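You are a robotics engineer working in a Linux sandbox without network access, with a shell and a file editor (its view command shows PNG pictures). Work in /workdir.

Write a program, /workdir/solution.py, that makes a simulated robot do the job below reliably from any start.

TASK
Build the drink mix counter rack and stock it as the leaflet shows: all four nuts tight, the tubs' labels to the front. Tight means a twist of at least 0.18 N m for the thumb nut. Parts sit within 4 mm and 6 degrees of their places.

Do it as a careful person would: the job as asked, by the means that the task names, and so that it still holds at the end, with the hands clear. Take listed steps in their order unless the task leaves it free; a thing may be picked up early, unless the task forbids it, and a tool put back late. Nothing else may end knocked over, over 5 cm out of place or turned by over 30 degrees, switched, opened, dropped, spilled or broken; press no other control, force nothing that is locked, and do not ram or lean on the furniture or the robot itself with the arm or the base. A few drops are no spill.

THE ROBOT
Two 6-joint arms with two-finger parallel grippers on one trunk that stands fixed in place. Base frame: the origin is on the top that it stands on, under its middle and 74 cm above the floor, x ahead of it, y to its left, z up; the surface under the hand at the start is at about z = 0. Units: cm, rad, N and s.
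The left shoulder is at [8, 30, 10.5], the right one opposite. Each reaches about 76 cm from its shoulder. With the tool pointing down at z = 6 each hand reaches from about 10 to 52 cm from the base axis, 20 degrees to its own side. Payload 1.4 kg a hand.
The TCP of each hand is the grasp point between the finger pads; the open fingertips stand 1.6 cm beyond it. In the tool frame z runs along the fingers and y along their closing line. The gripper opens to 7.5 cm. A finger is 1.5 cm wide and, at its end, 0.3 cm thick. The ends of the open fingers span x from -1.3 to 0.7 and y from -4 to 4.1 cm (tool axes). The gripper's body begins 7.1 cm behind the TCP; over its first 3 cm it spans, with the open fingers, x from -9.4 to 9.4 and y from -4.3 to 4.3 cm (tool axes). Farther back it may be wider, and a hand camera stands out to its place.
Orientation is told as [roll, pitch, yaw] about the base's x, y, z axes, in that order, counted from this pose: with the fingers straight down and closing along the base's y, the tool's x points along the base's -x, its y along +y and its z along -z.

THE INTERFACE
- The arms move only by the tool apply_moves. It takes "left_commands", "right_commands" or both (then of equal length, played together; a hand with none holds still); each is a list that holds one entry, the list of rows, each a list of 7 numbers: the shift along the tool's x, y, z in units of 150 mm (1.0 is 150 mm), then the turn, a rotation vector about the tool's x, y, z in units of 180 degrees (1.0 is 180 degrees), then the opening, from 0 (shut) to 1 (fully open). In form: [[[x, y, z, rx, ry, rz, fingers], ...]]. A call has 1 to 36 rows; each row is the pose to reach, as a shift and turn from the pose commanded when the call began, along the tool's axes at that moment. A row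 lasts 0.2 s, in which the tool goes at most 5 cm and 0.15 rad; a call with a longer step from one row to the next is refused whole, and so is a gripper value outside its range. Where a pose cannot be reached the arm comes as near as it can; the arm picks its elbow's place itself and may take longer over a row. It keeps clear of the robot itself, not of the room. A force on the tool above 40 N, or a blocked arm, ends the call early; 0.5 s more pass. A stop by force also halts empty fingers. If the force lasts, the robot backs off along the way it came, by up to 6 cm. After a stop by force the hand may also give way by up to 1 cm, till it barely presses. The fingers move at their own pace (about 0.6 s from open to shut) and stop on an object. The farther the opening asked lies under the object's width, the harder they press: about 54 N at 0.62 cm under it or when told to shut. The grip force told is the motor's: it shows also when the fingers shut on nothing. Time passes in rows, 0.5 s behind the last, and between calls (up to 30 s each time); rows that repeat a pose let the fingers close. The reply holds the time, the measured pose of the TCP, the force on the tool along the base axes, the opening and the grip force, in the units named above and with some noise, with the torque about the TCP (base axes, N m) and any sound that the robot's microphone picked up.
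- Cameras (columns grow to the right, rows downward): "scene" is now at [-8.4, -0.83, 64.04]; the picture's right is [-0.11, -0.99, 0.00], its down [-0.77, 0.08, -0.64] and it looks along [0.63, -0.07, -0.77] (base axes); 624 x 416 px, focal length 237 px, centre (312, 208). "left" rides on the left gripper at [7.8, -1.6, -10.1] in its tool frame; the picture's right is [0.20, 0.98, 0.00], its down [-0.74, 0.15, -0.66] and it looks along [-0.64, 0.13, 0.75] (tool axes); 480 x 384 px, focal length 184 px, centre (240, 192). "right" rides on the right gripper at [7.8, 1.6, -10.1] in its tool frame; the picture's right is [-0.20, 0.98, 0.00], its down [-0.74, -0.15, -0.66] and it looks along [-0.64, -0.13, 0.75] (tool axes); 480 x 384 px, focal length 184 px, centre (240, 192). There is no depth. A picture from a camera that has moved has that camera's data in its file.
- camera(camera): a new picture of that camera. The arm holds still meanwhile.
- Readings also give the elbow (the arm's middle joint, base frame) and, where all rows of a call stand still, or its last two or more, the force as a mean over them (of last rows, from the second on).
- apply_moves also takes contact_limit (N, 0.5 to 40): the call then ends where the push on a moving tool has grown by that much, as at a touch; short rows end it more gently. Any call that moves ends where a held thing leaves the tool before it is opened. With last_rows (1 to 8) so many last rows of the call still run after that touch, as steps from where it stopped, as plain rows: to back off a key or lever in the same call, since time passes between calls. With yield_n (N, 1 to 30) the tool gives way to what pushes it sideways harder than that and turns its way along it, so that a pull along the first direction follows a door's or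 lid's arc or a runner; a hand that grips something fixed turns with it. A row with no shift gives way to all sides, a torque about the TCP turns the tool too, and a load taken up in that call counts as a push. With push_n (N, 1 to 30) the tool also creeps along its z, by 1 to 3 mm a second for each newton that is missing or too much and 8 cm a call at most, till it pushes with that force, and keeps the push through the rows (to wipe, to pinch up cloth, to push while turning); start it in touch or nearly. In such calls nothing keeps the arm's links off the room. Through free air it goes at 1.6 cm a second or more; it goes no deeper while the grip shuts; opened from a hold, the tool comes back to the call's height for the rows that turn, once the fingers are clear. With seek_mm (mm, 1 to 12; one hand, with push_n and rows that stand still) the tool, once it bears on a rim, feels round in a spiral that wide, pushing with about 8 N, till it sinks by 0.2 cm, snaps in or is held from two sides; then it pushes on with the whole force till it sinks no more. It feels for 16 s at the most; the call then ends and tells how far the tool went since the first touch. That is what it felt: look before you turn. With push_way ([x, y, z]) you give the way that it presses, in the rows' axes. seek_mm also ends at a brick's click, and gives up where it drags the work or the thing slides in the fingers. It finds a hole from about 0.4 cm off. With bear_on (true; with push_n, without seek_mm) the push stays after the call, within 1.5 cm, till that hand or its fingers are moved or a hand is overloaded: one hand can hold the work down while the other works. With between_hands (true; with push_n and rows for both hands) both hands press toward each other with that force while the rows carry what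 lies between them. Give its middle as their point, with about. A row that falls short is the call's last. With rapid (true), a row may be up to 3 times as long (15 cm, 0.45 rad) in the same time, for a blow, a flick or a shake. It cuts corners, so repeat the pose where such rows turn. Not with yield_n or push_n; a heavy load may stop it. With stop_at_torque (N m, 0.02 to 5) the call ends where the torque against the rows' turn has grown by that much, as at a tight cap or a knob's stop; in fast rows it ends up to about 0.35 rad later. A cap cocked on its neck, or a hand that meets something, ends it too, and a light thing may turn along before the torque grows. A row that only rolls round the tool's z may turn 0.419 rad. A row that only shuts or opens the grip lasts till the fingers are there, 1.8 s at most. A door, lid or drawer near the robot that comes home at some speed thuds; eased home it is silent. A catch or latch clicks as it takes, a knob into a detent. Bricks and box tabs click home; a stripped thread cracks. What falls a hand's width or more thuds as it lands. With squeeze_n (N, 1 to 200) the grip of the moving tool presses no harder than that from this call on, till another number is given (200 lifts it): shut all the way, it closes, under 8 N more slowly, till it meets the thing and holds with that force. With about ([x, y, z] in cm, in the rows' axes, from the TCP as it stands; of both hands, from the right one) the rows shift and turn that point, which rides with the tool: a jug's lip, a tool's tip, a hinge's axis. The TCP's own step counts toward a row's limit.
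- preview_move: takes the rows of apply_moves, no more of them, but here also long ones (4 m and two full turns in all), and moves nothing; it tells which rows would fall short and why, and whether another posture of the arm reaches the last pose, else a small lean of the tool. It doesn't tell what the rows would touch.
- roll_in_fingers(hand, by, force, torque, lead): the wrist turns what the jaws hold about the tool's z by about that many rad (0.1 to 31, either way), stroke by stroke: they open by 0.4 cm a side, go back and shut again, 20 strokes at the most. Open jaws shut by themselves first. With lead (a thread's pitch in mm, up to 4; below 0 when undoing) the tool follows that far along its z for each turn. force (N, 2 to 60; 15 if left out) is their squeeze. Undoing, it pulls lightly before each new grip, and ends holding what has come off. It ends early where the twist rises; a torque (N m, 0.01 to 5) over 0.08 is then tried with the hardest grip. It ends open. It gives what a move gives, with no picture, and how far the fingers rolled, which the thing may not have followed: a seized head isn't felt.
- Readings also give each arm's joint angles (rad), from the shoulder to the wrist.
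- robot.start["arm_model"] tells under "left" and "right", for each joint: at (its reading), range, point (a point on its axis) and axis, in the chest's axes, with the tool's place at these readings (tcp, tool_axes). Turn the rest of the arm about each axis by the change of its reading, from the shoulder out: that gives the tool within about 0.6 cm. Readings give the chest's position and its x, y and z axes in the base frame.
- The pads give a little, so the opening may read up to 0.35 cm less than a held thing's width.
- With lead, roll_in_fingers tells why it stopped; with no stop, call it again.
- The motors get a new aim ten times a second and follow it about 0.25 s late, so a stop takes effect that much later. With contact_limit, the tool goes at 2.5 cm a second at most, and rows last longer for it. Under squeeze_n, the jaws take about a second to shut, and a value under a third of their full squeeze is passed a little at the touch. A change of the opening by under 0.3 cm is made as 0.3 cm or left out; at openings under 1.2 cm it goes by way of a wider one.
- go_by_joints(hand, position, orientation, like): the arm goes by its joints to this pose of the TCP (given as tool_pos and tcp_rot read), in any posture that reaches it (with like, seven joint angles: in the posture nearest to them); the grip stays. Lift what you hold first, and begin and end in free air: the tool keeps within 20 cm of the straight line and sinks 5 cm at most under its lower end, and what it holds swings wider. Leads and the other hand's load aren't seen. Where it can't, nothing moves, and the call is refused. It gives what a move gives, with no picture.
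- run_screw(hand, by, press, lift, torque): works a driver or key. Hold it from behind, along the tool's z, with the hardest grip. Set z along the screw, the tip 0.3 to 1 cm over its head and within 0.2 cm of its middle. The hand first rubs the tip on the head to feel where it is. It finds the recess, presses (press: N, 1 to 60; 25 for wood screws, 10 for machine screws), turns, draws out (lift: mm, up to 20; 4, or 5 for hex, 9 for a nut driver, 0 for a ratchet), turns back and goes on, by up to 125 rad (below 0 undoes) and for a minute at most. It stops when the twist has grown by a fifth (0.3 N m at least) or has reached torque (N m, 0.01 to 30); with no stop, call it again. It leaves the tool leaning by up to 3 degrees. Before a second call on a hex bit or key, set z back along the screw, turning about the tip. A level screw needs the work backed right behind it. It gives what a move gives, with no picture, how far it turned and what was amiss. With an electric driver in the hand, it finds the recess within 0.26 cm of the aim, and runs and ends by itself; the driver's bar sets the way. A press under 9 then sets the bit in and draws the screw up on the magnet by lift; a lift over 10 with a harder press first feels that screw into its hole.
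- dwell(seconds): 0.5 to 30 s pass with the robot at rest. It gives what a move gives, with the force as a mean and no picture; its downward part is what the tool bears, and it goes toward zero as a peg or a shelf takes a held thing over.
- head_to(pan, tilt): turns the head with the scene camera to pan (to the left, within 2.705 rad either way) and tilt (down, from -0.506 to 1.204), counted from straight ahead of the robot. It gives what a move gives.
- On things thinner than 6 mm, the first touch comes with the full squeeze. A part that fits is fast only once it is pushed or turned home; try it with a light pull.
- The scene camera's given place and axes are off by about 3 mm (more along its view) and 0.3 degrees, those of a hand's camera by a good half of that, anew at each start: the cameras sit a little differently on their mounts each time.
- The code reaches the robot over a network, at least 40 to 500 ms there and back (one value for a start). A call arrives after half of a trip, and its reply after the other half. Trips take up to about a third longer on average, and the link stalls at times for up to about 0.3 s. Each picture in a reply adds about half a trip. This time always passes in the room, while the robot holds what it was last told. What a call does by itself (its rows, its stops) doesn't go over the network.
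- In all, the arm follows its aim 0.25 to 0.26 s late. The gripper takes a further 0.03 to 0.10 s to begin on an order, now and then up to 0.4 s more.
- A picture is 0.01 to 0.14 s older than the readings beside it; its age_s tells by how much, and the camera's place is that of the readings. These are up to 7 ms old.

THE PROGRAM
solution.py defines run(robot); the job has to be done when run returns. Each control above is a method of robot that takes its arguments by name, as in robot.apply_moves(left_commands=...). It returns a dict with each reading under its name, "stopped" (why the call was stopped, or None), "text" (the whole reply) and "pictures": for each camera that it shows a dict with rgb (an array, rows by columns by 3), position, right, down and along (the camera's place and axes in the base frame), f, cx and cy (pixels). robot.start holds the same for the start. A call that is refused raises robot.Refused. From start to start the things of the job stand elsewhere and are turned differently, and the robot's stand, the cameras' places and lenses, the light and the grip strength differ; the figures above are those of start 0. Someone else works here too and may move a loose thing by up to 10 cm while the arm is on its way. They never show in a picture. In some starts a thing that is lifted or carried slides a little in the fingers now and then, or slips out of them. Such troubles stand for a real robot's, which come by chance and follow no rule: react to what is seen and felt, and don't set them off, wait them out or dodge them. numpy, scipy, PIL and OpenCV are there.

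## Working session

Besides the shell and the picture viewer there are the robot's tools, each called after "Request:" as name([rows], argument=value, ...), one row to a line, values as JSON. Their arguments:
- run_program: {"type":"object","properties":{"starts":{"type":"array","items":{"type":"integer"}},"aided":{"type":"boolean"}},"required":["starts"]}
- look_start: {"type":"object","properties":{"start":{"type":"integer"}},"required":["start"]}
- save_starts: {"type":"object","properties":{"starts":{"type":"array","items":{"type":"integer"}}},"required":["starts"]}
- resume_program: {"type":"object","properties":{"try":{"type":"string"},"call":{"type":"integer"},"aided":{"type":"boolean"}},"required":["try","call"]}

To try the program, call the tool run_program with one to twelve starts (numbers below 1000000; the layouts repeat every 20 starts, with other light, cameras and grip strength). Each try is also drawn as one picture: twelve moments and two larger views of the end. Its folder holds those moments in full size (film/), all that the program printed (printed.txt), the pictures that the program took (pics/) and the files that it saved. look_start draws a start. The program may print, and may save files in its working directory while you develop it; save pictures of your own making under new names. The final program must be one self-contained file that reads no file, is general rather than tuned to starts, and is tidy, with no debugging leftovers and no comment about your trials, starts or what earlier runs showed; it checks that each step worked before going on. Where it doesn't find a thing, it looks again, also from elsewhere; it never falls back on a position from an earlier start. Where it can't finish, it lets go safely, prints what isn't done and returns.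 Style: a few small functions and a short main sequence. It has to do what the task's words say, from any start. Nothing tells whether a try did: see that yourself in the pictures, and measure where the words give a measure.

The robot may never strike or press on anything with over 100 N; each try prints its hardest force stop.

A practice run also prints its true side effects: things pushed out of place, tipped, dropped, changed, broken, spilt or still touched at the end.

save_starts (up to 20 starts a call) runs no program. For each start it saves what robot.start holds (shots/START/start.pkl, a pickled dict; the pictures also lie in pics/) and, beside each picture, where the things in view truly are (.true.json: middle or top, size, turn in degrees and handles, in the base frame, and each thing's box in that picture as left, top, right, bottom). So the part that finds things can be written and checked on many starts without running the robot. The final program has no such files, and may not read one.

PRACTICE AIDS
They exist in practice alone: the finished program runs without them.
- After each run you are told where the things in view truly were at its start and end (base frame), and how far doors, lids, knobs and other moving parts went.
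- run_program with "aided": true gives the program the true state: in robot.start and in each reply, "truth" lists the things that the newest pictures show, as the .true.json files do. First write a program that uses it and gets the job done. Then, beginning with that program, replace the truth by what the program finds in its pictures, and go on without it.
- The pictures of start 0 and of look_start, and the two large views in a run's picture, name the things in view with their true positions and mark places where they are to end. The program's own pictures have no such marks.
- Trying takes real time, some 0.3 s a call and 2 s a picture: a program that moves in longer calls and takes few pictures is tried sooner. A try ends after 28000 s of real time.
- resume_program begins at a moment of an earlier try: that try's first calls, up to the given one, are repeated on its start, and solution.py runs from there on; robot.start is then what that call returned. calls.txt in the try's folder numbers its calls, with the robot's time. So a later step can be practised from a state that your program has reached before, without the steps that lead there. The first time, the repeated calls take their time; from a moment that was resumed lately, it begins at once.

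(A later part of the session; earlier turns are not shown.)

```bash
cd /workdir && cat src/c_arm.py
```

```text
# ---------------------------------------------------------------- the arms

JOINTS = [0, 1, 3, 4, 5, 6]
FRICTION = np.array([0.2, 0.45, 0.35, 0.25, 0.3, 0.25]) * DEG
FULL_GAP, TIP, LIMBS = 7.5, 1.6, 14
OUT_OF_REACH = "out of reach"
FINGER_HULL = np.array([(x, y, TIP + 0.05) for x in (-0.6, 0.6) for y in (0, 0.3)]
                       + [(x, y, z) for x, z in ((0.8, -6), (0.8, -7), (-8, -6), (-8, -7)) for y in (0, 2.2)])
BODY_HULL = np.array([(x, y, z) for x in (-10.3, 0.9) for y in (-5.8, 5.8) for z in (-6.3, -10)] + [(2, 0, -12.5)])
# A finger is a blade that widens toward the tool's -x. Rows of balls: z, their centres' ends in x, count, radius.
FINGER_BALLS = np.array([(x, 0.7 * r - 0.05, z, r) for z, ends, count, r in (
    (1.27, (-0.3, 0.3), 2, 0.33), (0.45, (-1, 0.3), 3, 0.42), (-0.6, (-1.8, 0.2), 3, 0.55), (-1.8, (-2.7, 0), 3, 0.7),
    (-3.3, (-4, -0.2), 3, 0.95), (-5.1, (-6.2, -0.5), 4, 1.2), (-6.6, (-9.2, -0.6), 5, 1.3))
    for x in np.linspace(*ends, count)])
BODY_BALLS = np.array([(x, y, -8.6, 1.7) for x in (-8.6, -6, -3.4, -0.8) for y in (-2.7, 0, 2.7)]
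                      + [(-4.4, 0, z, 3.1) for z in (-11, -14, -17)] + [(-8.7, 0, -10.8, 1.8)]
                      + [(x, 0, -11.7, 1.3) for x in (0, 2, 4, 6)])


class Arm:
    """An arm's kinematics, its calibration and its moves.

    The calibration is: the twists of its foot and of its camera's mount, and for each joint an offset, sag by
    gravity's torque, play taken up by gravity, play taken up by the last motion, and a passing remainder.
    """
    FOOT, MOUNT, TERMS, PASSING = slice(0, 6), slice(6, 12), slice(12, 42), slice(36, 42)
    REMAINDER = np.array([0.06, 0.04, 0.04, 0.08, 0.08, 0.1]) * DEG

    def __init__(self, robot, belief, side):
        self.robot, self.belief, self.side, self.sign = robot, belief, side, 1 if side == "left" else -1
        start = robot.start
        model, chest = start["arm_model"][side], pose(np.array(start["chest axes"]).T, start["chest position"])
        self.home, self.limits = np.array(model["at"])[JOINTS], np.array(model["range"])[JOINTS]
        self.pivots = carry(chest, model["point"])[JOINTS]
        self.axes = np.array(model["axis"])[JOINTS] @ chest[:3, :3].T
        self.axes /= norm(self.axes, axis=1)[:, None]
        self.screws = np.zeros((6, 4, 4))
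        for screw, axis, pivot in zip(self.screws, self.axes, self.pivots):
            screw[:3, :3], screw[:3, 3] = cross_matrix(axis), np.cross(pivot, axis)
        self.tool = chest @ pose(Rotation.from_matrix(np.array(model["tool_axes"]).T).as_matrix(), model["tcp"])
        self.lens = Lens(start["pictures"][side])
        self.mount = inv(self.read_pose(start)) @ given_pose(start["pictures"][side])
        self.mean = np.zeros(42)
        self.slots = belief.join(self, np.r_[
            spread((1.2, 0.8, 0.5), (0.6, 0.8, 0.3)), spread(0.18, 0.2), np.array([1, 1, 1.2, 2.5, 2, 4]) * DEG,
            np.array([0, 0.1, 0.15, 0.8, 1, 0]) * DEG, np.array([0, 0, 0, 0.15, 0.15, 0]) * DEG,
            np.array([0.1, 0.02, 0.02, 0.03, 0.04, 0.06]) * DEG, self.REMAINDER])
        self.q, self.lead, self.drift, self.friction = self.home, np.zeros(6), np.zeros(6), FRICTION
        self.opening, self.held = FULL_GAP, None
        self.read(start)

    # kinematics

    def links(self, Q):
        """For each row of joint angles, how each link has moved from home."""
        angle = (np.atleast_2d(Q) - self.home)[..., None, None]
        moves = np.eye(4) + np.sin(angle) * self.screws + (1 - np.cos(angle)) * (self.screws @ self.screws)
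        for k in range(1, 6):
            moves[:, k] = moves[:, k - 1] @ moves[:, k]
        return moves

    def nominal(self, Q):
        return self.links(Q)[:, 5] @ self.tool

    def joint_lines(self, moves):
        turned = moves[..., :3, :3]
        return ((turned @ self.pivots[..., None])[..., 0] + moves[..., :3, 3], (turned @ self.axes[..., None])[..., 0])

    def error_terms(self, Q, drift=0.0):
        """What the joints' five kinds of error are proportional to."""
        moves = self.links(Q)
        points, axes = self.joint_lines(moves)
        masses = np.stack([(points[:, 1] + points[:, 2]) / 2, (points[:, 2] + points[:, 3]) / 2, points[:, 3],
                           points[:, 4], (moves[:, 5] @ self.tool @ [0, 0, -10, 1])[:, :3]], 1)
        borne = np.triu(np.ones((6, 5)), -1) * [1.3, 1.0, 0.4, 0.4, 0.7]
        levers = borne @ masses - borne.sum(1)[:, None] * points
        torque = (np.cross(levers, [0, 0, -0.098]) * axes).sum(2)
        ones = np.ones_like(torque)
        return np.stack([ones, torque, np.tanh(torque / 0.1), ones * drift, ones], 1)

    def joint_errors(self, Q, drift=0.0):
        return (self.error_terms(Q, drift) * self.mean[self.TERMS].reshape(5, 6)).sum(1)

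    def foot(self):
        at = shift(*self.pivots[0])
        return at @ from_twist(self.mean[self.FOOT]) @ inv(at)

    def true_links(self, Q, drift=0.0):
        return self.foot() @ self.links(Q + self.joint_errors(Q, drift))

    def poses(self, Q, drift=0.0):
        return self.true_links(np.atleast_2d(Q), drift)[:, 5] @ self.tool

    def pose(self):
        return self.poses(self.q, self.drift)[0]

    def jacobian(self):
        J = np.zeros((6, 42))
        points, axes = self.joint_lines(self.true_links(self.q, self.drift))
        by_joint = np.r_[np.cross(points[0], axes[0]).T, axes[0].T]
        J[:, self.FOOT] = adjoint(self.foot() @ shift(*self.pivots[0]))
        J[:, self.TERMS] = np.tile(by_joint, 5) * self.error_terms(self.q, self.drift).ravel()
        whole = np.zeros((6, len(self.belief.cov)))
        whole[:, self.slots] = J
        return whole

    def true_mount(self):
        return self.mount @ from_twist(self.mean[self.MOUNT])

    def camera_pose(self):
        return self.pose() @ self.true_mount()

    def camera_jacobian(self):
        J = self.jacobian()
        J[:, self.slots[self.MOUNT]] = adjoint(self.camera_pose())
        return J

    def nudge(self, change):
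        self.mean = self.mean + change

    def solve_nominal(self, targets, seed=None):
        """Joint angles for the nominal arm, and whether they reach the targets."""
        if seed is None:
            wrist = targets[:, :2, 3] - 17 * targets[:, :2, 2] - self.pivots[0, :2]
            bearing = np.arctan2(wrist[:, 1], wrist[:, 0])
            Q = np.tile([0, 0.3, 1.5, 1.0, np.pi / 2, 0], (len(targets), 1))
            Q[:, 0] = bearing * self.axes[0, 2]
            Q[:, 5] = wrap(np.arctan2(-targets[:, 0, 1], targets[:, 1, 1]) - bearing) * self.sign
        else:
            Q = np.tile(seed, (len(targets), 1))
        for _ in range(18):
            moves = self.links(Q)
            T, (points, axes) = moves[:, 5] @ self.tool, self.joint_lines(moves)
            miss = np.c_[targets[:, :3, 3] - T[:, :3, 3],
                         15 * Rotation.from_matrix(targets[:, :3, :3] @ T[:, :3, :3].transpose(0, 2, 1)).as_rotvec()]
            if abs(miss).max() < 1e-4:
                break
            J = np.concatenate([np.cross(axes, T[:, None, :3, 3] - points), 15 * axes], 2)
            step = np.linalg.solve(J @ J.transpose(0, 2, 1) + 0.05 * np.eye(6), J @ miss[..., None])[..., 0]
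            Q = Q + step / np.maximum(1, abs(step).max(1, keepdims=True) / 0.5)
        return wrap(Q), abs(miss).max(1) < 0.02

    def solve(self, targets, seed=None):
        """Motor angles for true tool poses, and each one's room to the joints' ends (below 0: out of reach)."""
        Q, reached = self.solve_nominal(inv(self.foot()) @ np.reshape(targets, (-1, 4, 4)), seed)
        Q = Q - self.joint_errors(Q - self.joint_errors(Q))
        return Q, np.where(reached, self.room(Q), -1)

    def room(self, Q):
        """How far the joints are from their ends, and from postures that are stretched or lean back too far."""
        Q = np.atleast_2d(Q)
        low, high = self.limits.T + [[0, 0, 0.5, 0, 0.42, 0], [0, 0, 0, 0, -0.42, 0]]
        wrist = self.joint_lines(self.links(Q * [0, 1, 1, 1, 1, 1]))[0][:, 3, 0] - self.pivots[0, 0]
        return np.minimum(np.minimum(Q - low, high - Q).min(1), wrist / 20)

    def bearing(self, place):
        return np.arctan2(place[1] - self.pivots[0, 1], place[0] - self.pivots[0, 0])

    def raised(self, q):
        """Some motor angles that lift the hand from these, tipping it forward as the wrist needs."""
        T = self.poses(q)[0]
        bearing = turn(z=self.bearing(T[:3, 3]))
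        Q, room = self.solve([shift(*T[:3, 3]) @ shift(z=up) @ bearing @ turn(y=-tip * up) @ inv(bearing) @ pose(T[:3, :3])
                              for up in (3, 6, 10, 15) for tip in (0, 0.02, 0.045)], q)
        return Q[room > 0]

    def parked(self):
        return self.ahead(self.sign * 97 * DEG, 42, 29, 55 * DEG)

    def is_parked(self):
        return self.miss(self.parked()) < 8

    def ahead(self, bearing, reach, height, pitch):
        """A pose in the arm's own plane."""
        place = self.pivots[0, :2] + reach * np.array([np.cos(bearing), np.sin(bearing)])
        return pointing((*place, height), bearing, pitch)

    def balls(self, Q, gap):
        """Balls (x, y, z, radius) that stand for the arm, for each row of angles. The fingers' come last."""
        moves = self.true_links(np.atleast_2d(Q))
        points, axes = self.joint_lines(moves)
        shoulder, elbow, wrist, motor = points[:, 1], points[:, 2], points[:, 3], points[:, 4]
        forearm = elbow + moves[:, 2, :3, :3] @ self.forearm_offset()
        limbs = [(shoulder + t * (elbow - shoulder), 4.2) for t in (0, 0.25, 0.5, 0.75)] + [(elbow, 5.5)]
        limbs += [(forearm + t * (wrist - forearm), 4.0) for t in (0, 0.2, 0.4, 0.6, 0.8, 1)]
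        out = axes[:, 4] * self.sign
        limbs += [(motor + 0.5 * out, 3.3), (motor + 2.8 * out, 3.8), ((motor + wrist) / 2 + 1.7 * out, 2.7)]
        fingers = FINGER_BALLS + [0, gap / 2, 0, 0]
        hand = np.r_[BODY_BALLS, [(*carry(self.mount, (0, 0, -1.2)), 1.9)], fingers, fingers * [1, -1, 1, 1]]
        T = moves[:, 5] @ self.tool
        centres = np.concatenate([np.stack([p for p, _ in limbs], 1),
                                  hand[:, :3] @ T[:, :3, :3].transpose(0, 2, 1) + T[:, None, :3, 3]], 1)
        radii = np.r_[[r for _, r in limbs], hand[:, 3]]
        return np.concatenate([centres, np.broadcast_to(radii[:, None], (len(T), len(radii), 1))], 2)

    def forearm_offset(self):
        """The forearm begins 6 cm beside the elbow's axis."""
        along = self.pivots[3] - self.pivots[2]
        return carry(turn(*self.axes[2] * -76 * DEG), 6 * along / norm(along))

    def hulls(self, gap):
        """The gripper as its own camera sees it."""
        finger = FINGER_HULL + [0, gap / 2, 0]
        return [carry(inv(self.true_mount()), hull) for hull in (finger, finger * [1, -1, 1], BODY_HULL)]

    def view(self, picture):
        self.note_pose(given_pose(picture) @ inv(self.mount), self.q)
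        return View(picture, self, self.hulls(self.gap))

    # readings

    def read_pose(self, reply):
        axes = Rotation.from_euler("xyz", reply[self.side + "_tcp_rot"]).as_matrix()
        return pose(axes, reply[self.side + "_tool_pos"]) @ DOWN

    def read(self, reply):
        self.reply, self.gap = reply, reply[self.side + "_finger_gap"]
        self.note_pose(self.read_pose(reply), np.array(reply[self.side + "_joint angles"])[JOINTS])

    def note_pose(self, T, seed):
        q = self.solve_nominal(T[None], seed)[0][0]
        went, self.q = q - self.q, q
        self.lead = self.lead - went
        self.drift = np.clip(self.drift + went / (0.1 * DEG), -1, 1)
        keep = np.exp(-0.02 - abs(went).max() / 0.1)
        self.mean = np.r_[self.mean[:36], self.mean[self.PASSING] * keep]
        self.belief.loosen(self.slots[self.PASSING], self.REMAINDER * np.sqrt(1 - keep ** 2), keep)

    # moves

    def rows(self, aims):
        origin = inv(self.nominal(self.q + self.lead)[0])
        return [[*map(float, to_twist(origin @ T) / ([15] * 3 + [np.pi] * 3)), self.opening / FULL_GAP]
                for T in self.nominal(aims)]

    def send(self, aims, **options):
        return move({self: aims}, **options)

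    def follow(self, path, free=True, **options):
        """Goes through the motor angles of the path, a row each, leading each joint by its friction."""
        aims, start, last, lead = [], self.q, self.q, self.lead
        for q in path:
            going = abs(q - last) > 0.025 * DEG
            lead = np.where(going, np.sign(q - last) * self.friction, lead)
            last = np.where(going, q, last)
            aims.append(last + lead)
        for rows in np.array_split(np.array(aims), (len(aims) + 29) // 30):
            stopped = self.send(rows, **options)
            if stopped:
                return stopped
        if free:
            behind = np.clip(np.sign(lead) * (last - self.q), -0.5 * DEG, 0.5 * DEG) * (abs(last - start) > DEG)
            self.lead, self.friction = lead, np.clip(self.friction + 0.08 * behind, 0.1 * DEG, 1.0 * DEG)
        return None

    def travel(self, corners, speed):
        """Goes along straight lines in joint space at `speed` cm a row, gently stopping at each corner."""
        path = []
        for start, end in zip([self.q, *corners], corners):
            T = self.nominal(np.linspace(start, end, 30))
            turns = (Rotation.from_matrix(T[:-1, :3, :3]).inv() * Rotation.from_matrix(T[1:, :3, :3])).magnitude()
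            effort = np.r_[0, np.cumsum(np.maximum(norm(np.diff(T[:, :3, 3], axis=0), axis=1) / speed, turns / 0.115))]
            count = int(effort[-1]) + 3
            pace = np.minimum(1, np.minimum(np.arange(1, count + 1), np.arange(count, 0, -1)) / 2.5)
            parts = np.interp(np.cumsum(pace) / pace.sum() * effort[-1], effort, np.linspace(0, 1, 30))
            path += [*(start + np.outer(parts, end - start)), end]
        return self.follow(path)

    def along(self, poses):
        """Motor angles for a chain of true poses that begins near the present one."""
        Q, room = self.solve(np.r_[[self.pose()], poses], None if len(poses) > 12 else self.q)
        if room[-1] < -0.03:
            raise Trouble(f"the {self.side} hand cannot reach that far")
        return Q[1:] + (self.q - Q[0])

    def line(self, target, step=1.0, turn_step=0.1):
        """Motor angles along the straight way to a true pose."""
        here = self.pose()
        way = to_twist(inv(here) @ target)
        count = int(max(norm(way[:3]) / step, norm(way[3:]) / turn_step)) + 1
        return self.along([between(here, target, k / count) for k in range(1, count + 1)])

    def slide(self, target, step=1.0, **options):
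        stopped = self.follow(self.line(target, step), **options)
        if stopped:
            raise Trouble(f"the {self.side} hand was stopped: {stopped}")

    def advance(self, target):
        """Goes slowly toward a pose that may be blocked. The soft joints keep the push gentle."""
        self.slide(target, 0.4, free=False)

    def miss(self, target, lever=8.0):
        way = to_twist(inv(self.pose()) @ target)
        return np.hypot(norm(way[:3]), lever * norm(way[3:]))

    def settle(self, target, within=0.06, lever=8.0):
        """Corrects the pose till it is that near to the target, or three times."""
        for _ in range(3):
            if self.miss(target, lever) > within:
                self.slide(target)

    def grip(self, gap, force=200):
        self.opening = min(gap, FULL_GAP)
        self.send([self.q + self.lead], squeeze_n=force)


def move(aims, **options):
    """One call in which each arm gets a row for each of its sets of angles. Returns why it was stopped, or None."""
    jump = max(abs(rows[0] - arm.q - arm.lead).max() for arm, rows in aims.items())
    aims = {arm: np.r_[np.linspace(arm.q + arm.lead, rows[0], int(jump / 0.03) + 2)[1:-1][:36 - len(rows)], rows]
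            if jump > 0.05 else np.array(rows) for arm, rows in aims.items()}
    robot, short = next(iter(aims)).robot, False
    reply = robot.apply_moves(**{arm.side + "_commands": [arm.rows(rows)] for arm, rows in aims.items()}, **options)
    for arm, rows in aims.items():
        arm.lead = rows[-1] - arm.q
        arm.read(reply)
        if reply["stopped"] or "push_n" in options or OUT_OF_REACH in reply["text"]:
            short |= abs(arm.lead).max() > 3 * DEG
            arm.lead = np.zeros(6)
    return reply["stopped"] or (OUT_OF_REACH if short and OUT_OF_REACH in reply["text"] else None)
```

```bash
cd /workdir && cat src/d_world.py src/e_find.py
```

```text
# ---------------------------------------------------------------- the scene

ON_TABLE = spread((0.5, 0.5, 0.03), (0.1, 0.1, 2))
SLIDING = spread((0.6, 0.05, 1.0), (1.2, 7, 1.2))
JOINT_LEVERS = np.array([35, 35, 25, 18, 18, 8])
TRUNK = 4.2
POLE = Shape(rounds=[(0.5, 0, 4.8, 0, 2.5), (0, 0, 3.5, 0, 65)])
ARM_PLATE = Shape([[(-3.7, 3.7), (-10.2, 10.2), (0, 0.6)]], rounds=[(0, 0, 8, 0, 9)])


class World:
    """The robot, the parts that have been found, and what else stands in the way."""

    def __init__(self, robot):
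        self.robot, self.belief = robot, Belief()
        self.head = Head(self.belief)
        self.arms = self.left, self.right = [Arm(robot, self.belief, side) for side in ("left", "right")]
        self.things, self.right_end, self.left_end = [], -60, 58
        self.fixtures = [(POLE, np.eye(4))] + [(ARM_PLATE, shift(*arm.pivots[0, :2])) for arm in self.arms]

    def add(self, kind, local, sigma=ON_TABLE, parent=None, flavour=None):
        self.things.append(Thing(self.belief, kind, local, sigma, parent, flavour))
        return self.things[-1]

    def all(self, kind, flavour=None):
        return [t for t in self.things if t.kind == kind and flavour in (None, t.flavour)]

    def other(self, arm):
        return self.left if arm is self.right else self.right

    def solids(self, without=()):
        return [(t.shape, t.pose()) for t in self.things if t not in without and not t.lost]

    def view(self, owner):
        return owner.view(self.robot.camera(camera=owner.side)["pictures"][owner.side])

    def balls_in(self, view):
        return np.concatenate([arm.balls(arm.q, arm.gap)[0, :LIMBS - 4 if arm is view.owner else None]
                               for arm in self.arms])

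    def sight(self, view):
        """A function that makes a thing's Sighting in this view."""
        balls = self.balls_in(view)
        return lambda thing: Sighting(view, thing, self.solids(), balls)

    def study(self, view, wanted=()):
        """Fits first the things that are well known, then each of the others, and those that have shifted."""
        sight, things = self.sight(view), [t for t in self.things if not t.lost]
        sure = [t for t in things if t not in wanted and t.doubt() < 0.45] or things
        seen = fit(self.belief, sight, sure)
        for thing in [*wanted, *[t for t in things if t not in wanted]]:
            if thing not in sure:
                seen |= fit(self.belief, sight, [thing])
            if thing in seen and isinstance(thing.parent, Arm):
                seen |= self.second_guess(sight, seen[thing], SLIDING, 0.08)
            elif thing in seen and not seen[thing].fits and (thing in wanted or seen[thing].plain()):
                seen |= self.second_guess(sight, seen[thing], thing.play, 0.2)
        for tub in self.all("tub"):
            if tub in seen and seen[tub].fits:
                read_label(self, view, tub)
        return seen

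    def second_guess(self, sight, sighting, sigma, better):
        """Takes it that the part has shifted by about sigma, if it then fits the picture that much better."""
        thing, cov = sighting.thing, self.belief.cov.copy()
        if sighting.quality + better < 0.97:
            thing.loosen(sigma)
            again = fit(self.belief, sight, [thing], max(0.65, sighting.quality + better))
            if again and again[thing].fits:
                return again
        self.belief.cov = cov
        return {}

    def load(self, arm):
        return [t for t in self.things if t.rides_on(arm) and not t.lost]

    def gaps(self, balls, without=(), cap=8.0):
        """For each row of balls, its least distance from the parts and fixtures, up to the cap."""
        solids, flat = self.solids(without) + self.fixtures, balls.reshape(-1, 4)
        least = np.full(len(flat), cap)
        apart = cdist([carry(T, shape.centre) for shape, T in solids], flat[:, :3]) - flat[:, 3]
        for (shape, T), distances in zip(solids, apart):
            near = np.flatnonzero(distances < cap + shape.radius)
            if len(near):
                least[near] = np.minimum(least[near], shape.distance(carry(inv(T), flat[near, :3])) - flat[near, 3])
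        return least.reshape(balls.shape[:2]).min(1)

    def clearance(self, arm, Q, gap=None, without=(), bare=False, cap=8.0):
        """For each row of angles, how near the arm comes to anything; if bare, without its load and the other arm."""
        load, other = self.load(arm), self.other(arm)
        whole = arm.balls(Q, arm.gap if gap is None else gap)
        balls, T = whole[:, 3:], arm.poses(Q)
        as_read = balls[..., :2] + (arm.nominal(Q) - T)[:, None, :2, 3]
        least = np.minimum((np.hypot(*as_read.T) - balls.T[3]).min(0) - TRUNK,
                           ball_gaps(whole[:, LIMBS - 3::2], whole[:, :5]) - 1.8)
        if load and not bare:
            points = np.concatenate([carry(t.mean, t.shape.points) for t in load])
            points = np.pad(points @ T[:, :3, :3].transpose(0, 2, 1) + T[:, None, :3, 3], ((0, 0), (0, 0), (0, 1)))
            balls, least = np.concatenate([balls, points], 1), np.minimum(least, ball_gaps(points, whole[:, :7]))
        if not bare:
            others = other.balls(other.q, other.gap)
            others = np.concatenate([others[:, :LIMBS], others[:, LIMBS::2]], 1)
            least = np.minimum(least, ball_gaps(np.concatenate([balls[:, :LIMBS], balls[:, LIMBS::3]], 1), others) - 1.5)
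        least = np.minimum(least, (balls[..., 2] - balls[..., 3]).min(1) + 0.1)
        return np.minimum(least, self.gaps(balls, [*without, *load], cap))

    def route(self, arm, goal, margin):
        """The corners of a way to these motor angles, round everything that is in the way."""
        def clearance(Q):
            return np.minimum(self.clearance(arm, Q, cap=margin), 60 * arm.room(Q) + margin)

        def samples():
            scatter = RANDOM.normal((0, -0.1, 0, -0.05, 0, 0), (0.35, 0.35, 0.35, 0.4, 0.3, 0.6), (3000, 6))
            nodes = between_rows(arm.q, goal, RANDOM.random(3000)) + scatter * RANDOM.uniform(0.3, 1.5, (3000, 1))
            nodes = np.concatenate([arm.raised(arm.q), arm.raised(goal), nodes])
            T = arm.nominal(nodes)
            return nodes[(arm.room(nodes) > 0.02) & (T[:, 2, 3] < 48) & (T[:, 2, 2] < 0)]

        return WayFinder(arm.q, goal, JOINT_LEVERS, clearance, margin).find(samples)

    def go(self, arm, goals, margin=2.8):
        """Goes to the first of these sets of motor angles to which there is a way."""
        for _ in range(3):
            corners = next((way for goal in goals if (way := self.route(arm, goal, margin)) is not None), None)
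            if corners is None:
                raise Trouble(f"the {arm.side} arm finds no free way")
            stopped = arm.travel(corners[1:], 3 if self.load(arm) else 3.8)
            if stopped != OUT_OF_REACH:
                break
        if stopped:
            raise Trouble(f"the {arm.side} arm was stopped on its way: {stopped}")

    def park(self, arm):
        if not arm.is_parked():
            self.go(arm, arm.solve(arm.parked())[0], 3)

    def work_with(self, arm):
        self.park(self.other(arm))
        return arm

    def fence(self):
        """Marks the leaflet behind the tubs, and the neighbours' things on either side, as being in the way."""
        places = np.array([t.place() for t in self.things if not t.lost])
        row = sorted((t.place() for t in self.all("tub") if not t.lost), key=lambda place: -place[1])[:5]
        self.right_end, self.left_end = places[:, 1].min() - 7, max(41, places[:, 1].max() + 7)
        back = max([48, *[place[0] + 3.5 for place in row]])
        middle = self.all("base")[0].place()[1] + 3
        for box in ([(back, 80), (middle - 18, middle + 24), (0, 32)],
                    [(12, 70), (-90, self.right_end), (0, 7)], [(52, 70), (-90, self.right_end), (0, 32)],
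                    [(-5, 60), (self.left_end + 3, 90), (0, 13)], [(30, 60), (self.left_end + 5, 90), (0, 32)]):
            self.fixtures.append((Shape([box], spacing=20), np.eye(4)))


def ball_gaps(some, others):
    """For each row, the least distance between two sets of balls."""
    a, b = np.float32(some[..., :3]), np.float32(others[..., :3]).transpose(0, 2, 1)
    squares = (a * a).sum(2, keepdims=True) + (b * b).sum(1, keepdims=True) - 2 * a @ b
    return ((np.sqrt(abs(squares)) - np.float32(others[:, None, :, 3])).min(2) - some[..., 3]).min(1)


def between_rows(start, end, parts):
    return start + np.outer(parts, end - start)


class WayFinder:
    """Grows a tree of straight ways from either end till the two meet, asking for less room the longer it takes."""
    STEP, BATCH, ROUNDS = 1.5, 30, 36

    def __init__(self, start, goal, weights, clearance, margin):
        self.ends, self.weights, self.clearance, self.margin = np.array([start, goal]), weights, clearance, margin
        self.at_ends = np.minimum(clearance(self.ends), margin) - 0.1

    def lengths(self, some, others):
        return cdist(some * self.weights, others * self.weights) + 1e-6

    def safety(self, points):
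        """1 where the margin is kept, or as much of it as a near end allows; less where it is not."""
        gaps = self.clearance(points)
        gained = (gaps[:, None] - self.at_ends) / (0.12 * self.lengths(points, self.ends))
        return np.minimum(1, np.maximum(gaps / self.margin, gained.max(1)))

    def safety_along(self, a, b):
        return self.safety(np.linspace(a, b, int(norm((b - a) * self.weights) / self.STEP) + 3)[1:])

    def grow(self, tree, targets, least, steps):
        """Lengthens the ways of the tree that end nearest to the targets, toward them. Returns the new ways."""
        stems = [tree[k] for k in self.lengths(targets, np.array([way[-1] for way in tree])).argmin(1)]
        points, going = np.array([way[-1] for way in stems]), np.arange(len(targets))
        for _ in range(steps):
            rest = targets[going] - points[going]
            length = norm(rest * self.weights, axis=1) + 1e-9
            ahead = points[going] + rest * np.minimum(1, self.STEP / length)[:, None]
            safe = self.safety(ahead) >= least
            points[going[safe]] = ahead[safe]
            going = going[safe & (length > self.STEP)]
            if not len(going):
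                break
        ways = [[*stem, point] if (point != stem[-1]).any() else stem for stem, point in zip(stems, points)]
        tree += ways
        return ways

    def shorten(self, way, least):
        """Leaves out corners where that makes the way shorter and no less safe."""
        way = np.array(way)
        costs = self.lengths(way, way) + 6
        for a, b in itertools.combinations(range(len(way)), 2):
            safety = self.safety_along(way[a], way[b])
            costs[a, b] = costs[b, a] = costs[a, b] + 15 * (1 - safety).sum() + 500 * (safety.min() < 0.9 * least)
        previous, kept = dijkstra(costs, indices=len(way) - 1, return_predecessors=True)[1], [0]
        while kept[-1] != len(way) - 1:
            kept.append(previous[kept[-1]])
        return way[kept]

    def find(self, samples):
        """The corners of a way, or None. samples() gives the points that the trees grow toward."""
        if self.safety_along(*self.ends).min() == 1:
            return self.ends
        trees, samples = [[[end]] for end in self.ends], samples()
        for k, side in itertools.product(range(self.ROUNDS), (0, 1)):
            least = max(0.3, 1 - k / 24)
            targets = samples.take(range(k * self.BATCH, (k + 1) * self.BATCH), 0, mode="wrap")
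            grown = self.grow(trees[side], targets, least, 14)
            met = self.grow(trees[1 - side], np.array([way[-1] for way in grown]), least, 200)
            ways = [a + b[-2::-1] for a, b in zip(grown, met) if np.allclose(a[-1], b[-1])]
            if ways:
                way = min(ways, key=lambda way: norm(np.diff(way, axis=0) * self.weights, axis=1).sum())
                return self.shorten(way[::1 - 2 * side], least)
        return None


# ---------------------------------------------------------------- finding the parts

def grid(*axes):
    return np.array(list(itertools.product(*axes)), float)


def ring(radius, z, count=8):
    return np.array([(radius * np.cos(a), radius * np.sin(a), z) for a in np.arange(count) * 2 * np.pi / count])


# Ranges of log(red / green), log(blue / green) and log(green), each counted from the table's.
TINTS = {"grey": ((-0.2, -0.03), (0.07, 0.4), (-0.15, 0.9)), "dark": ((-0.3, 0), (0.05, 0.45), (-3, -0.1)),
         "white": ((-0.12, 0.03), (0.04, 0.3), (0.2, 1.2)), "teal": ((-2, -0.2), (-0.1, 0.4), (-1.5, 0.3)),
         "brass": ((0.02, 0.4), (-3, -0.35), (-1.3, 0.8)), "fruit": ((-0.12, 0.7), (-3, -0.22), (-0.6, 1))}
IN_HOLDER = [("frame", shift(5.2, 0, PLATE)), ("frame", shift(0, 0, PLATE)), ("sign", planar(-5.2, 0, np.pi / 2, PLATE))]
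PLAY_IN_SLOT = {"frame": spread((0.1, 0.15, 0.03), (0.2, 1.2, 0.5)), "sign": spread((0.4, 0.1, 0.03), (2, 0.2, 0.4))}
# For each kind: a tint, points that show it, and their weight. Points of negative weight must not show it.
PATCHES = {
    "base": [("grey", grid((-8, -4, 0, 4, 8), (-8, -4, 0, 4, 8.5), [PLATE]), 0.6),
             ("dark", grid((-SPAN, SPAN), range(-7, 9, 3), [1.8]), 0.4),
             ("grey", grid((-8, -4, 0, 4, 8), (-11.5, 12), [PLATE]), -0.3)],
    "holder": [("teal", grid([-5.2], range(-11, 12, 2), (3.5, 7.5)), 0.5),
               ("dark", np.r_[grid((0, 5.2), [7.6], range(4, 20, 3)), grid((0, 5.2), range(-7, 8, 3), [3])], 0.5)],
    "shelf": [("white", grid(np.linspace(-11.7, 11.7, 9), (-1.7, 0, 1.7), [0.6]), 1),
              ("white", np.r_[grid((-10.5, 0, 10.5), (-4, 4), [0.4]), grid((-14, 14), (-2, 0, 2), [0.4])], -0.7)],
    "tub": [("fruit", np.r_[ring(1.3, TUB_HEIGHT), ring(1.5, 4.8), ring(1.5, 1)], 1), ("fruit", ring(3.9, 5), -0.4)],
    "nut": [("brass", ring(0.8, 1.3), 1), ("brass", ring(2.4, 1), -0.8)],
}
NEEDED = {"base": 1, "holder": 1, "shelf": 2, "tub": 6, "nut": 4}
TABLE = grid(np.arange(3, 66, 0.6), np.arange(-60, 58, 0.6), [0])


class Colours:
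    """A view's colours, counted from those of the table, and where the arms hide it."""

    def __init__(self, world, view):
        self.view, self.to_camera = view, inv(view.owner.camera_pose())
        arms = np.uint8(~view.free)
        for ball in world.balls_in(view):
            centre = carry(self.to_camera, ball[:3])
            if centre[2] > ball[3]:
                cv2.circle(arms, np.int32(view.project(centre)), int(view.focal * ball[3] / centre[2]), 1, -1)
        self.free = arms == 0
        red, green, blue = np.log(view.smooth + 6).transpose(2, 0, 1)
        self.logs = np.dstack([red - green, blue - green, green])
        values, shown = self.at(self.logs, grid(range(0, 52), range(-40, 40), [0]))
        if shown.any():
            self.logs -= np.median(values[shown], axis=0)

    def at(self, image, points):
        """The image's values at these points of the room, and which of them show."""
        points = carry(self.to_camera, points)
        index = self.view.index(self.view.project(points))
        return image[index], self.free[index] & (points[..., 2] > 3)

    def tint(self, name):
        low, high = np.array(TINTS[name]).T
        return cv2.GaussianBlur(np.float32(((self.logs > low) & (self.logs < high)).all(2)), (0, 0), 0.7)

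    def likely_poses(self, kind, places):
        """The best of these places for that kind of part by colour, each with its best turn and its score."""
        shape, tints = SHAPES[kind], {name: self.tint(name) for name, _, _ in PATCHES[kind]}
        yaws = [0] if shape.round else np.arange(0, 360 if kind == "holder" else 180, 7.5) * DEG
        places = places if shape.round else places[np.unique(np.round(places / 1.3), axis=0, return_index=True)[1]]
        scores = np.zeros((len(places), len(yaws)))
        for (k, yaw), (name, points, weight) in itertools.product(enumerate(yaws), PATCHES[kind]):
            values, shown = self.at(tints[name], places[:, None] + carry(turn(z=yaw), points))
            scores[:, k] += weight * np.where(shown, values, 0.3).mean(1)
        for _ in range(16):
            best, k = np.unravel_index(scores.argmax(), scores.shape)
            if scores[best, k] < 0.3:
                return
            yield shift(*places[best]) @ turn(z=yaws[k]), scores[best, k]
            scores[norm(places - places[best], axis=1) < 2.5] = 0

    def flavour(self, tub):
        values, shown = self.at(self.logs, carry(tub.pose(), tub.shape.points * [0.7, 0.7, 1]))
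        strongest = values[np.argsort(np.where(shown, values[:, 1], 9))[:len(values) // 3]]
        return "orange" if np.median(strongest[:, 0]) > 0.11 else "lemon"

    def front_shows(self, base):
        """Above zero if the orange edge lies where the base's front is taken to be."""
        redness = []
        for side in (-1, 1):
            points = grid(range(-11, 12), side * np.arange(9.1, 10, 0.2), [0.7]).reshape(23, -1, 3)
            values, shown = self.at(self.logs[..., 0] - 0.3 * self.logs[..., 1], carry(base.pose(), points))
            redness.append(np.median(np.where(shown, values, 0.1).max(1)))
        return redness[0] - redness[1]


def search(world, view, thing, within=np.inf):
    """Looks for a part that lies on the table, at most that far from its last place. Tells if it was found."""
    places = TABLE[norm(TABLE[:, :2] - thing.place()[:2], axis=1) < within]
    places = places[(world.right_end - 6 < places[:, 1]) & (places[:, 1] < world.left_end + 6)]
    for other in world.things:
        if not other.lost and not other.rides_on(thing):
            places = places[other.shape.distance(carry(inv(other.pose()), places + [0, 0, 0.3])) > 0.9]
    colours, sight, belief = Colours(world, view), world.sight(view), world.belief
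    group, yaw = [t for t in world.things if t.rides_on(thing)], yaw_of(thing.pose())
    before, results = (belief.means(), belief.cov.copy(), thing.parent, thing.missing), []
    for guess, score in colours.likely_poses(thing.kind, places) if len(places) else ():
        if results and score < max(results)[0] - 1.1:
            break
        if thing.kind == "base" and np.cos(yaw_of(guess) - yaw) < 0:
            guess = guess @ turn(z=np.pi)
        thing.put(None, guess, ON_TABLE * [2, 2, 1, 1, 1, 2.5])
        thing.missing = False
        seen = fit(belief, sight, group).get(thing)
        flavour = colours.flavour(thing) if thing.kind == "tub" else None
        sure = seen and seen.fits and seen.count > 25 and score + seen.quality > (1.66 if thing.kind == "nut" else 1.1)
        if sure and thing.flavour in (None, flavour):
            results.append((score + seen.quality, len(results), belief.means(), belief.cov, flavour))
        belief.set_means(before[0])
        belief.cov, thing.parent, thing.missing = before[1].copy(), *before[2:]
    if results:
        *_, means, belief.cov, thing.flavour = max(results)
        belief.set_means(means)
        thing.parent, thing.missing, thing.placed, thing.clues = None, False, False, 0.0
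    return bool(results)


def survey(world, things, within=np.inf):
    """Searches for these parts with the scene camera, also turning the head. Returns those not found."""
    pan, tilt = world.robot.start["head pan, tilt"]
    for more_pan, more_tilt in ((0, 0), (-0.4, -0.1), (0.4, 0)):
        world.robot.head_to(pan=pan + more_pan, tilt=min(tilt + more_tilt, 1.2))
        view = world.view(world.head)
        world.study(view)
        things = [thing for thing in things if not search(world, view, thing, within)]
        if not things:
            break
    return things


def expect_parts(world):
    """Enters the parts of the job, all still missing. Returns those that lie on the table."""
    parts = [world.add(kind, np.eye(4)) for kind, count in NEEDED.items() for _ in range(count)]
    for kind, local in IN_HOLDER:
        world.add(kind, local, PLAY_IN_SLOT[kind], world.all("holder")[0]).missing = False
    return parts


# A tub's wall by bearing from the middle of its label and by height, and where that wall is printed white.
BEARING, HEIGHT = np.meshgrid(np.arange(360), np.arange(0.9, 4.2, 0.2))
WALL = np.dstack([2.02 * np.sin(BEARING * DEG), -2.02 * np.cos(BEARING * DEG), HEIGHT])
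WHITE = (abs((BEARING + 179.5) % 360 - 180) < 52) | (abs(BEARING - 123.5) < 35.5) & (abs(HEIGHT - 2.53) < 1.33)


def read_label(world, view, tub):
    """Adds to the tub's clues how badly each of its turns explains the picture, and turns it to the best."""
    T, camera = tub.pose(), view.owner.camera_pose()
    points, outward = carry(T, WALL), (WALL * [0.5, 0.5, 0]) @ T[:3, :3].T
    rays = camera[:3, 3] - points
    distance, pixels = norm(rays, axis=2), view.project(carry(inv(camera), points))
    facing = (rays * outward).sum(2) / distance
    shown = (facing > 0.2) & view.free[view.index(pixels)]
    if shown.sum() < 200 or distance.mean() > 40:
        return
    shown[shown] = ~hidden(camera[:3, 3], (points + 0.15 * outward)[shown], world.solids(), world.balls_in(view))
    rgb = cv2.remap(np.float32(view.rgb), np.float32(pixels), None, cv2.INTER_LINEAR) + 5
    white = np.clip((rgb[..., 2] / rgb[..., :2].max(2) - 0.35) / 0.5, 0, 1)
    against = shown * facing ** 2 * (20 / distance) ** 3 * (1 - 2 * white)
    tub.clues = tub.clues + np.fft.irfft(np.fft.rfft(against) * np.fft.rfft(WHITE).conj()).mean(0)
    best = int(gaussian_filter1d(tub.clues, 2, mode="wrap").argmin())
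    tub.mean, tub.clues = tub.mean @ turn(z=best * DEG), np.roll(tub.clues - tub.clues[best], -best)


def label_doubt(tub):
    """By how many degrees the tub's turn may be off."""
    return abs(np.arange(-180, 180))[np.roll(tub.clues * np.ones(360), 180) < 0.6].max()
```

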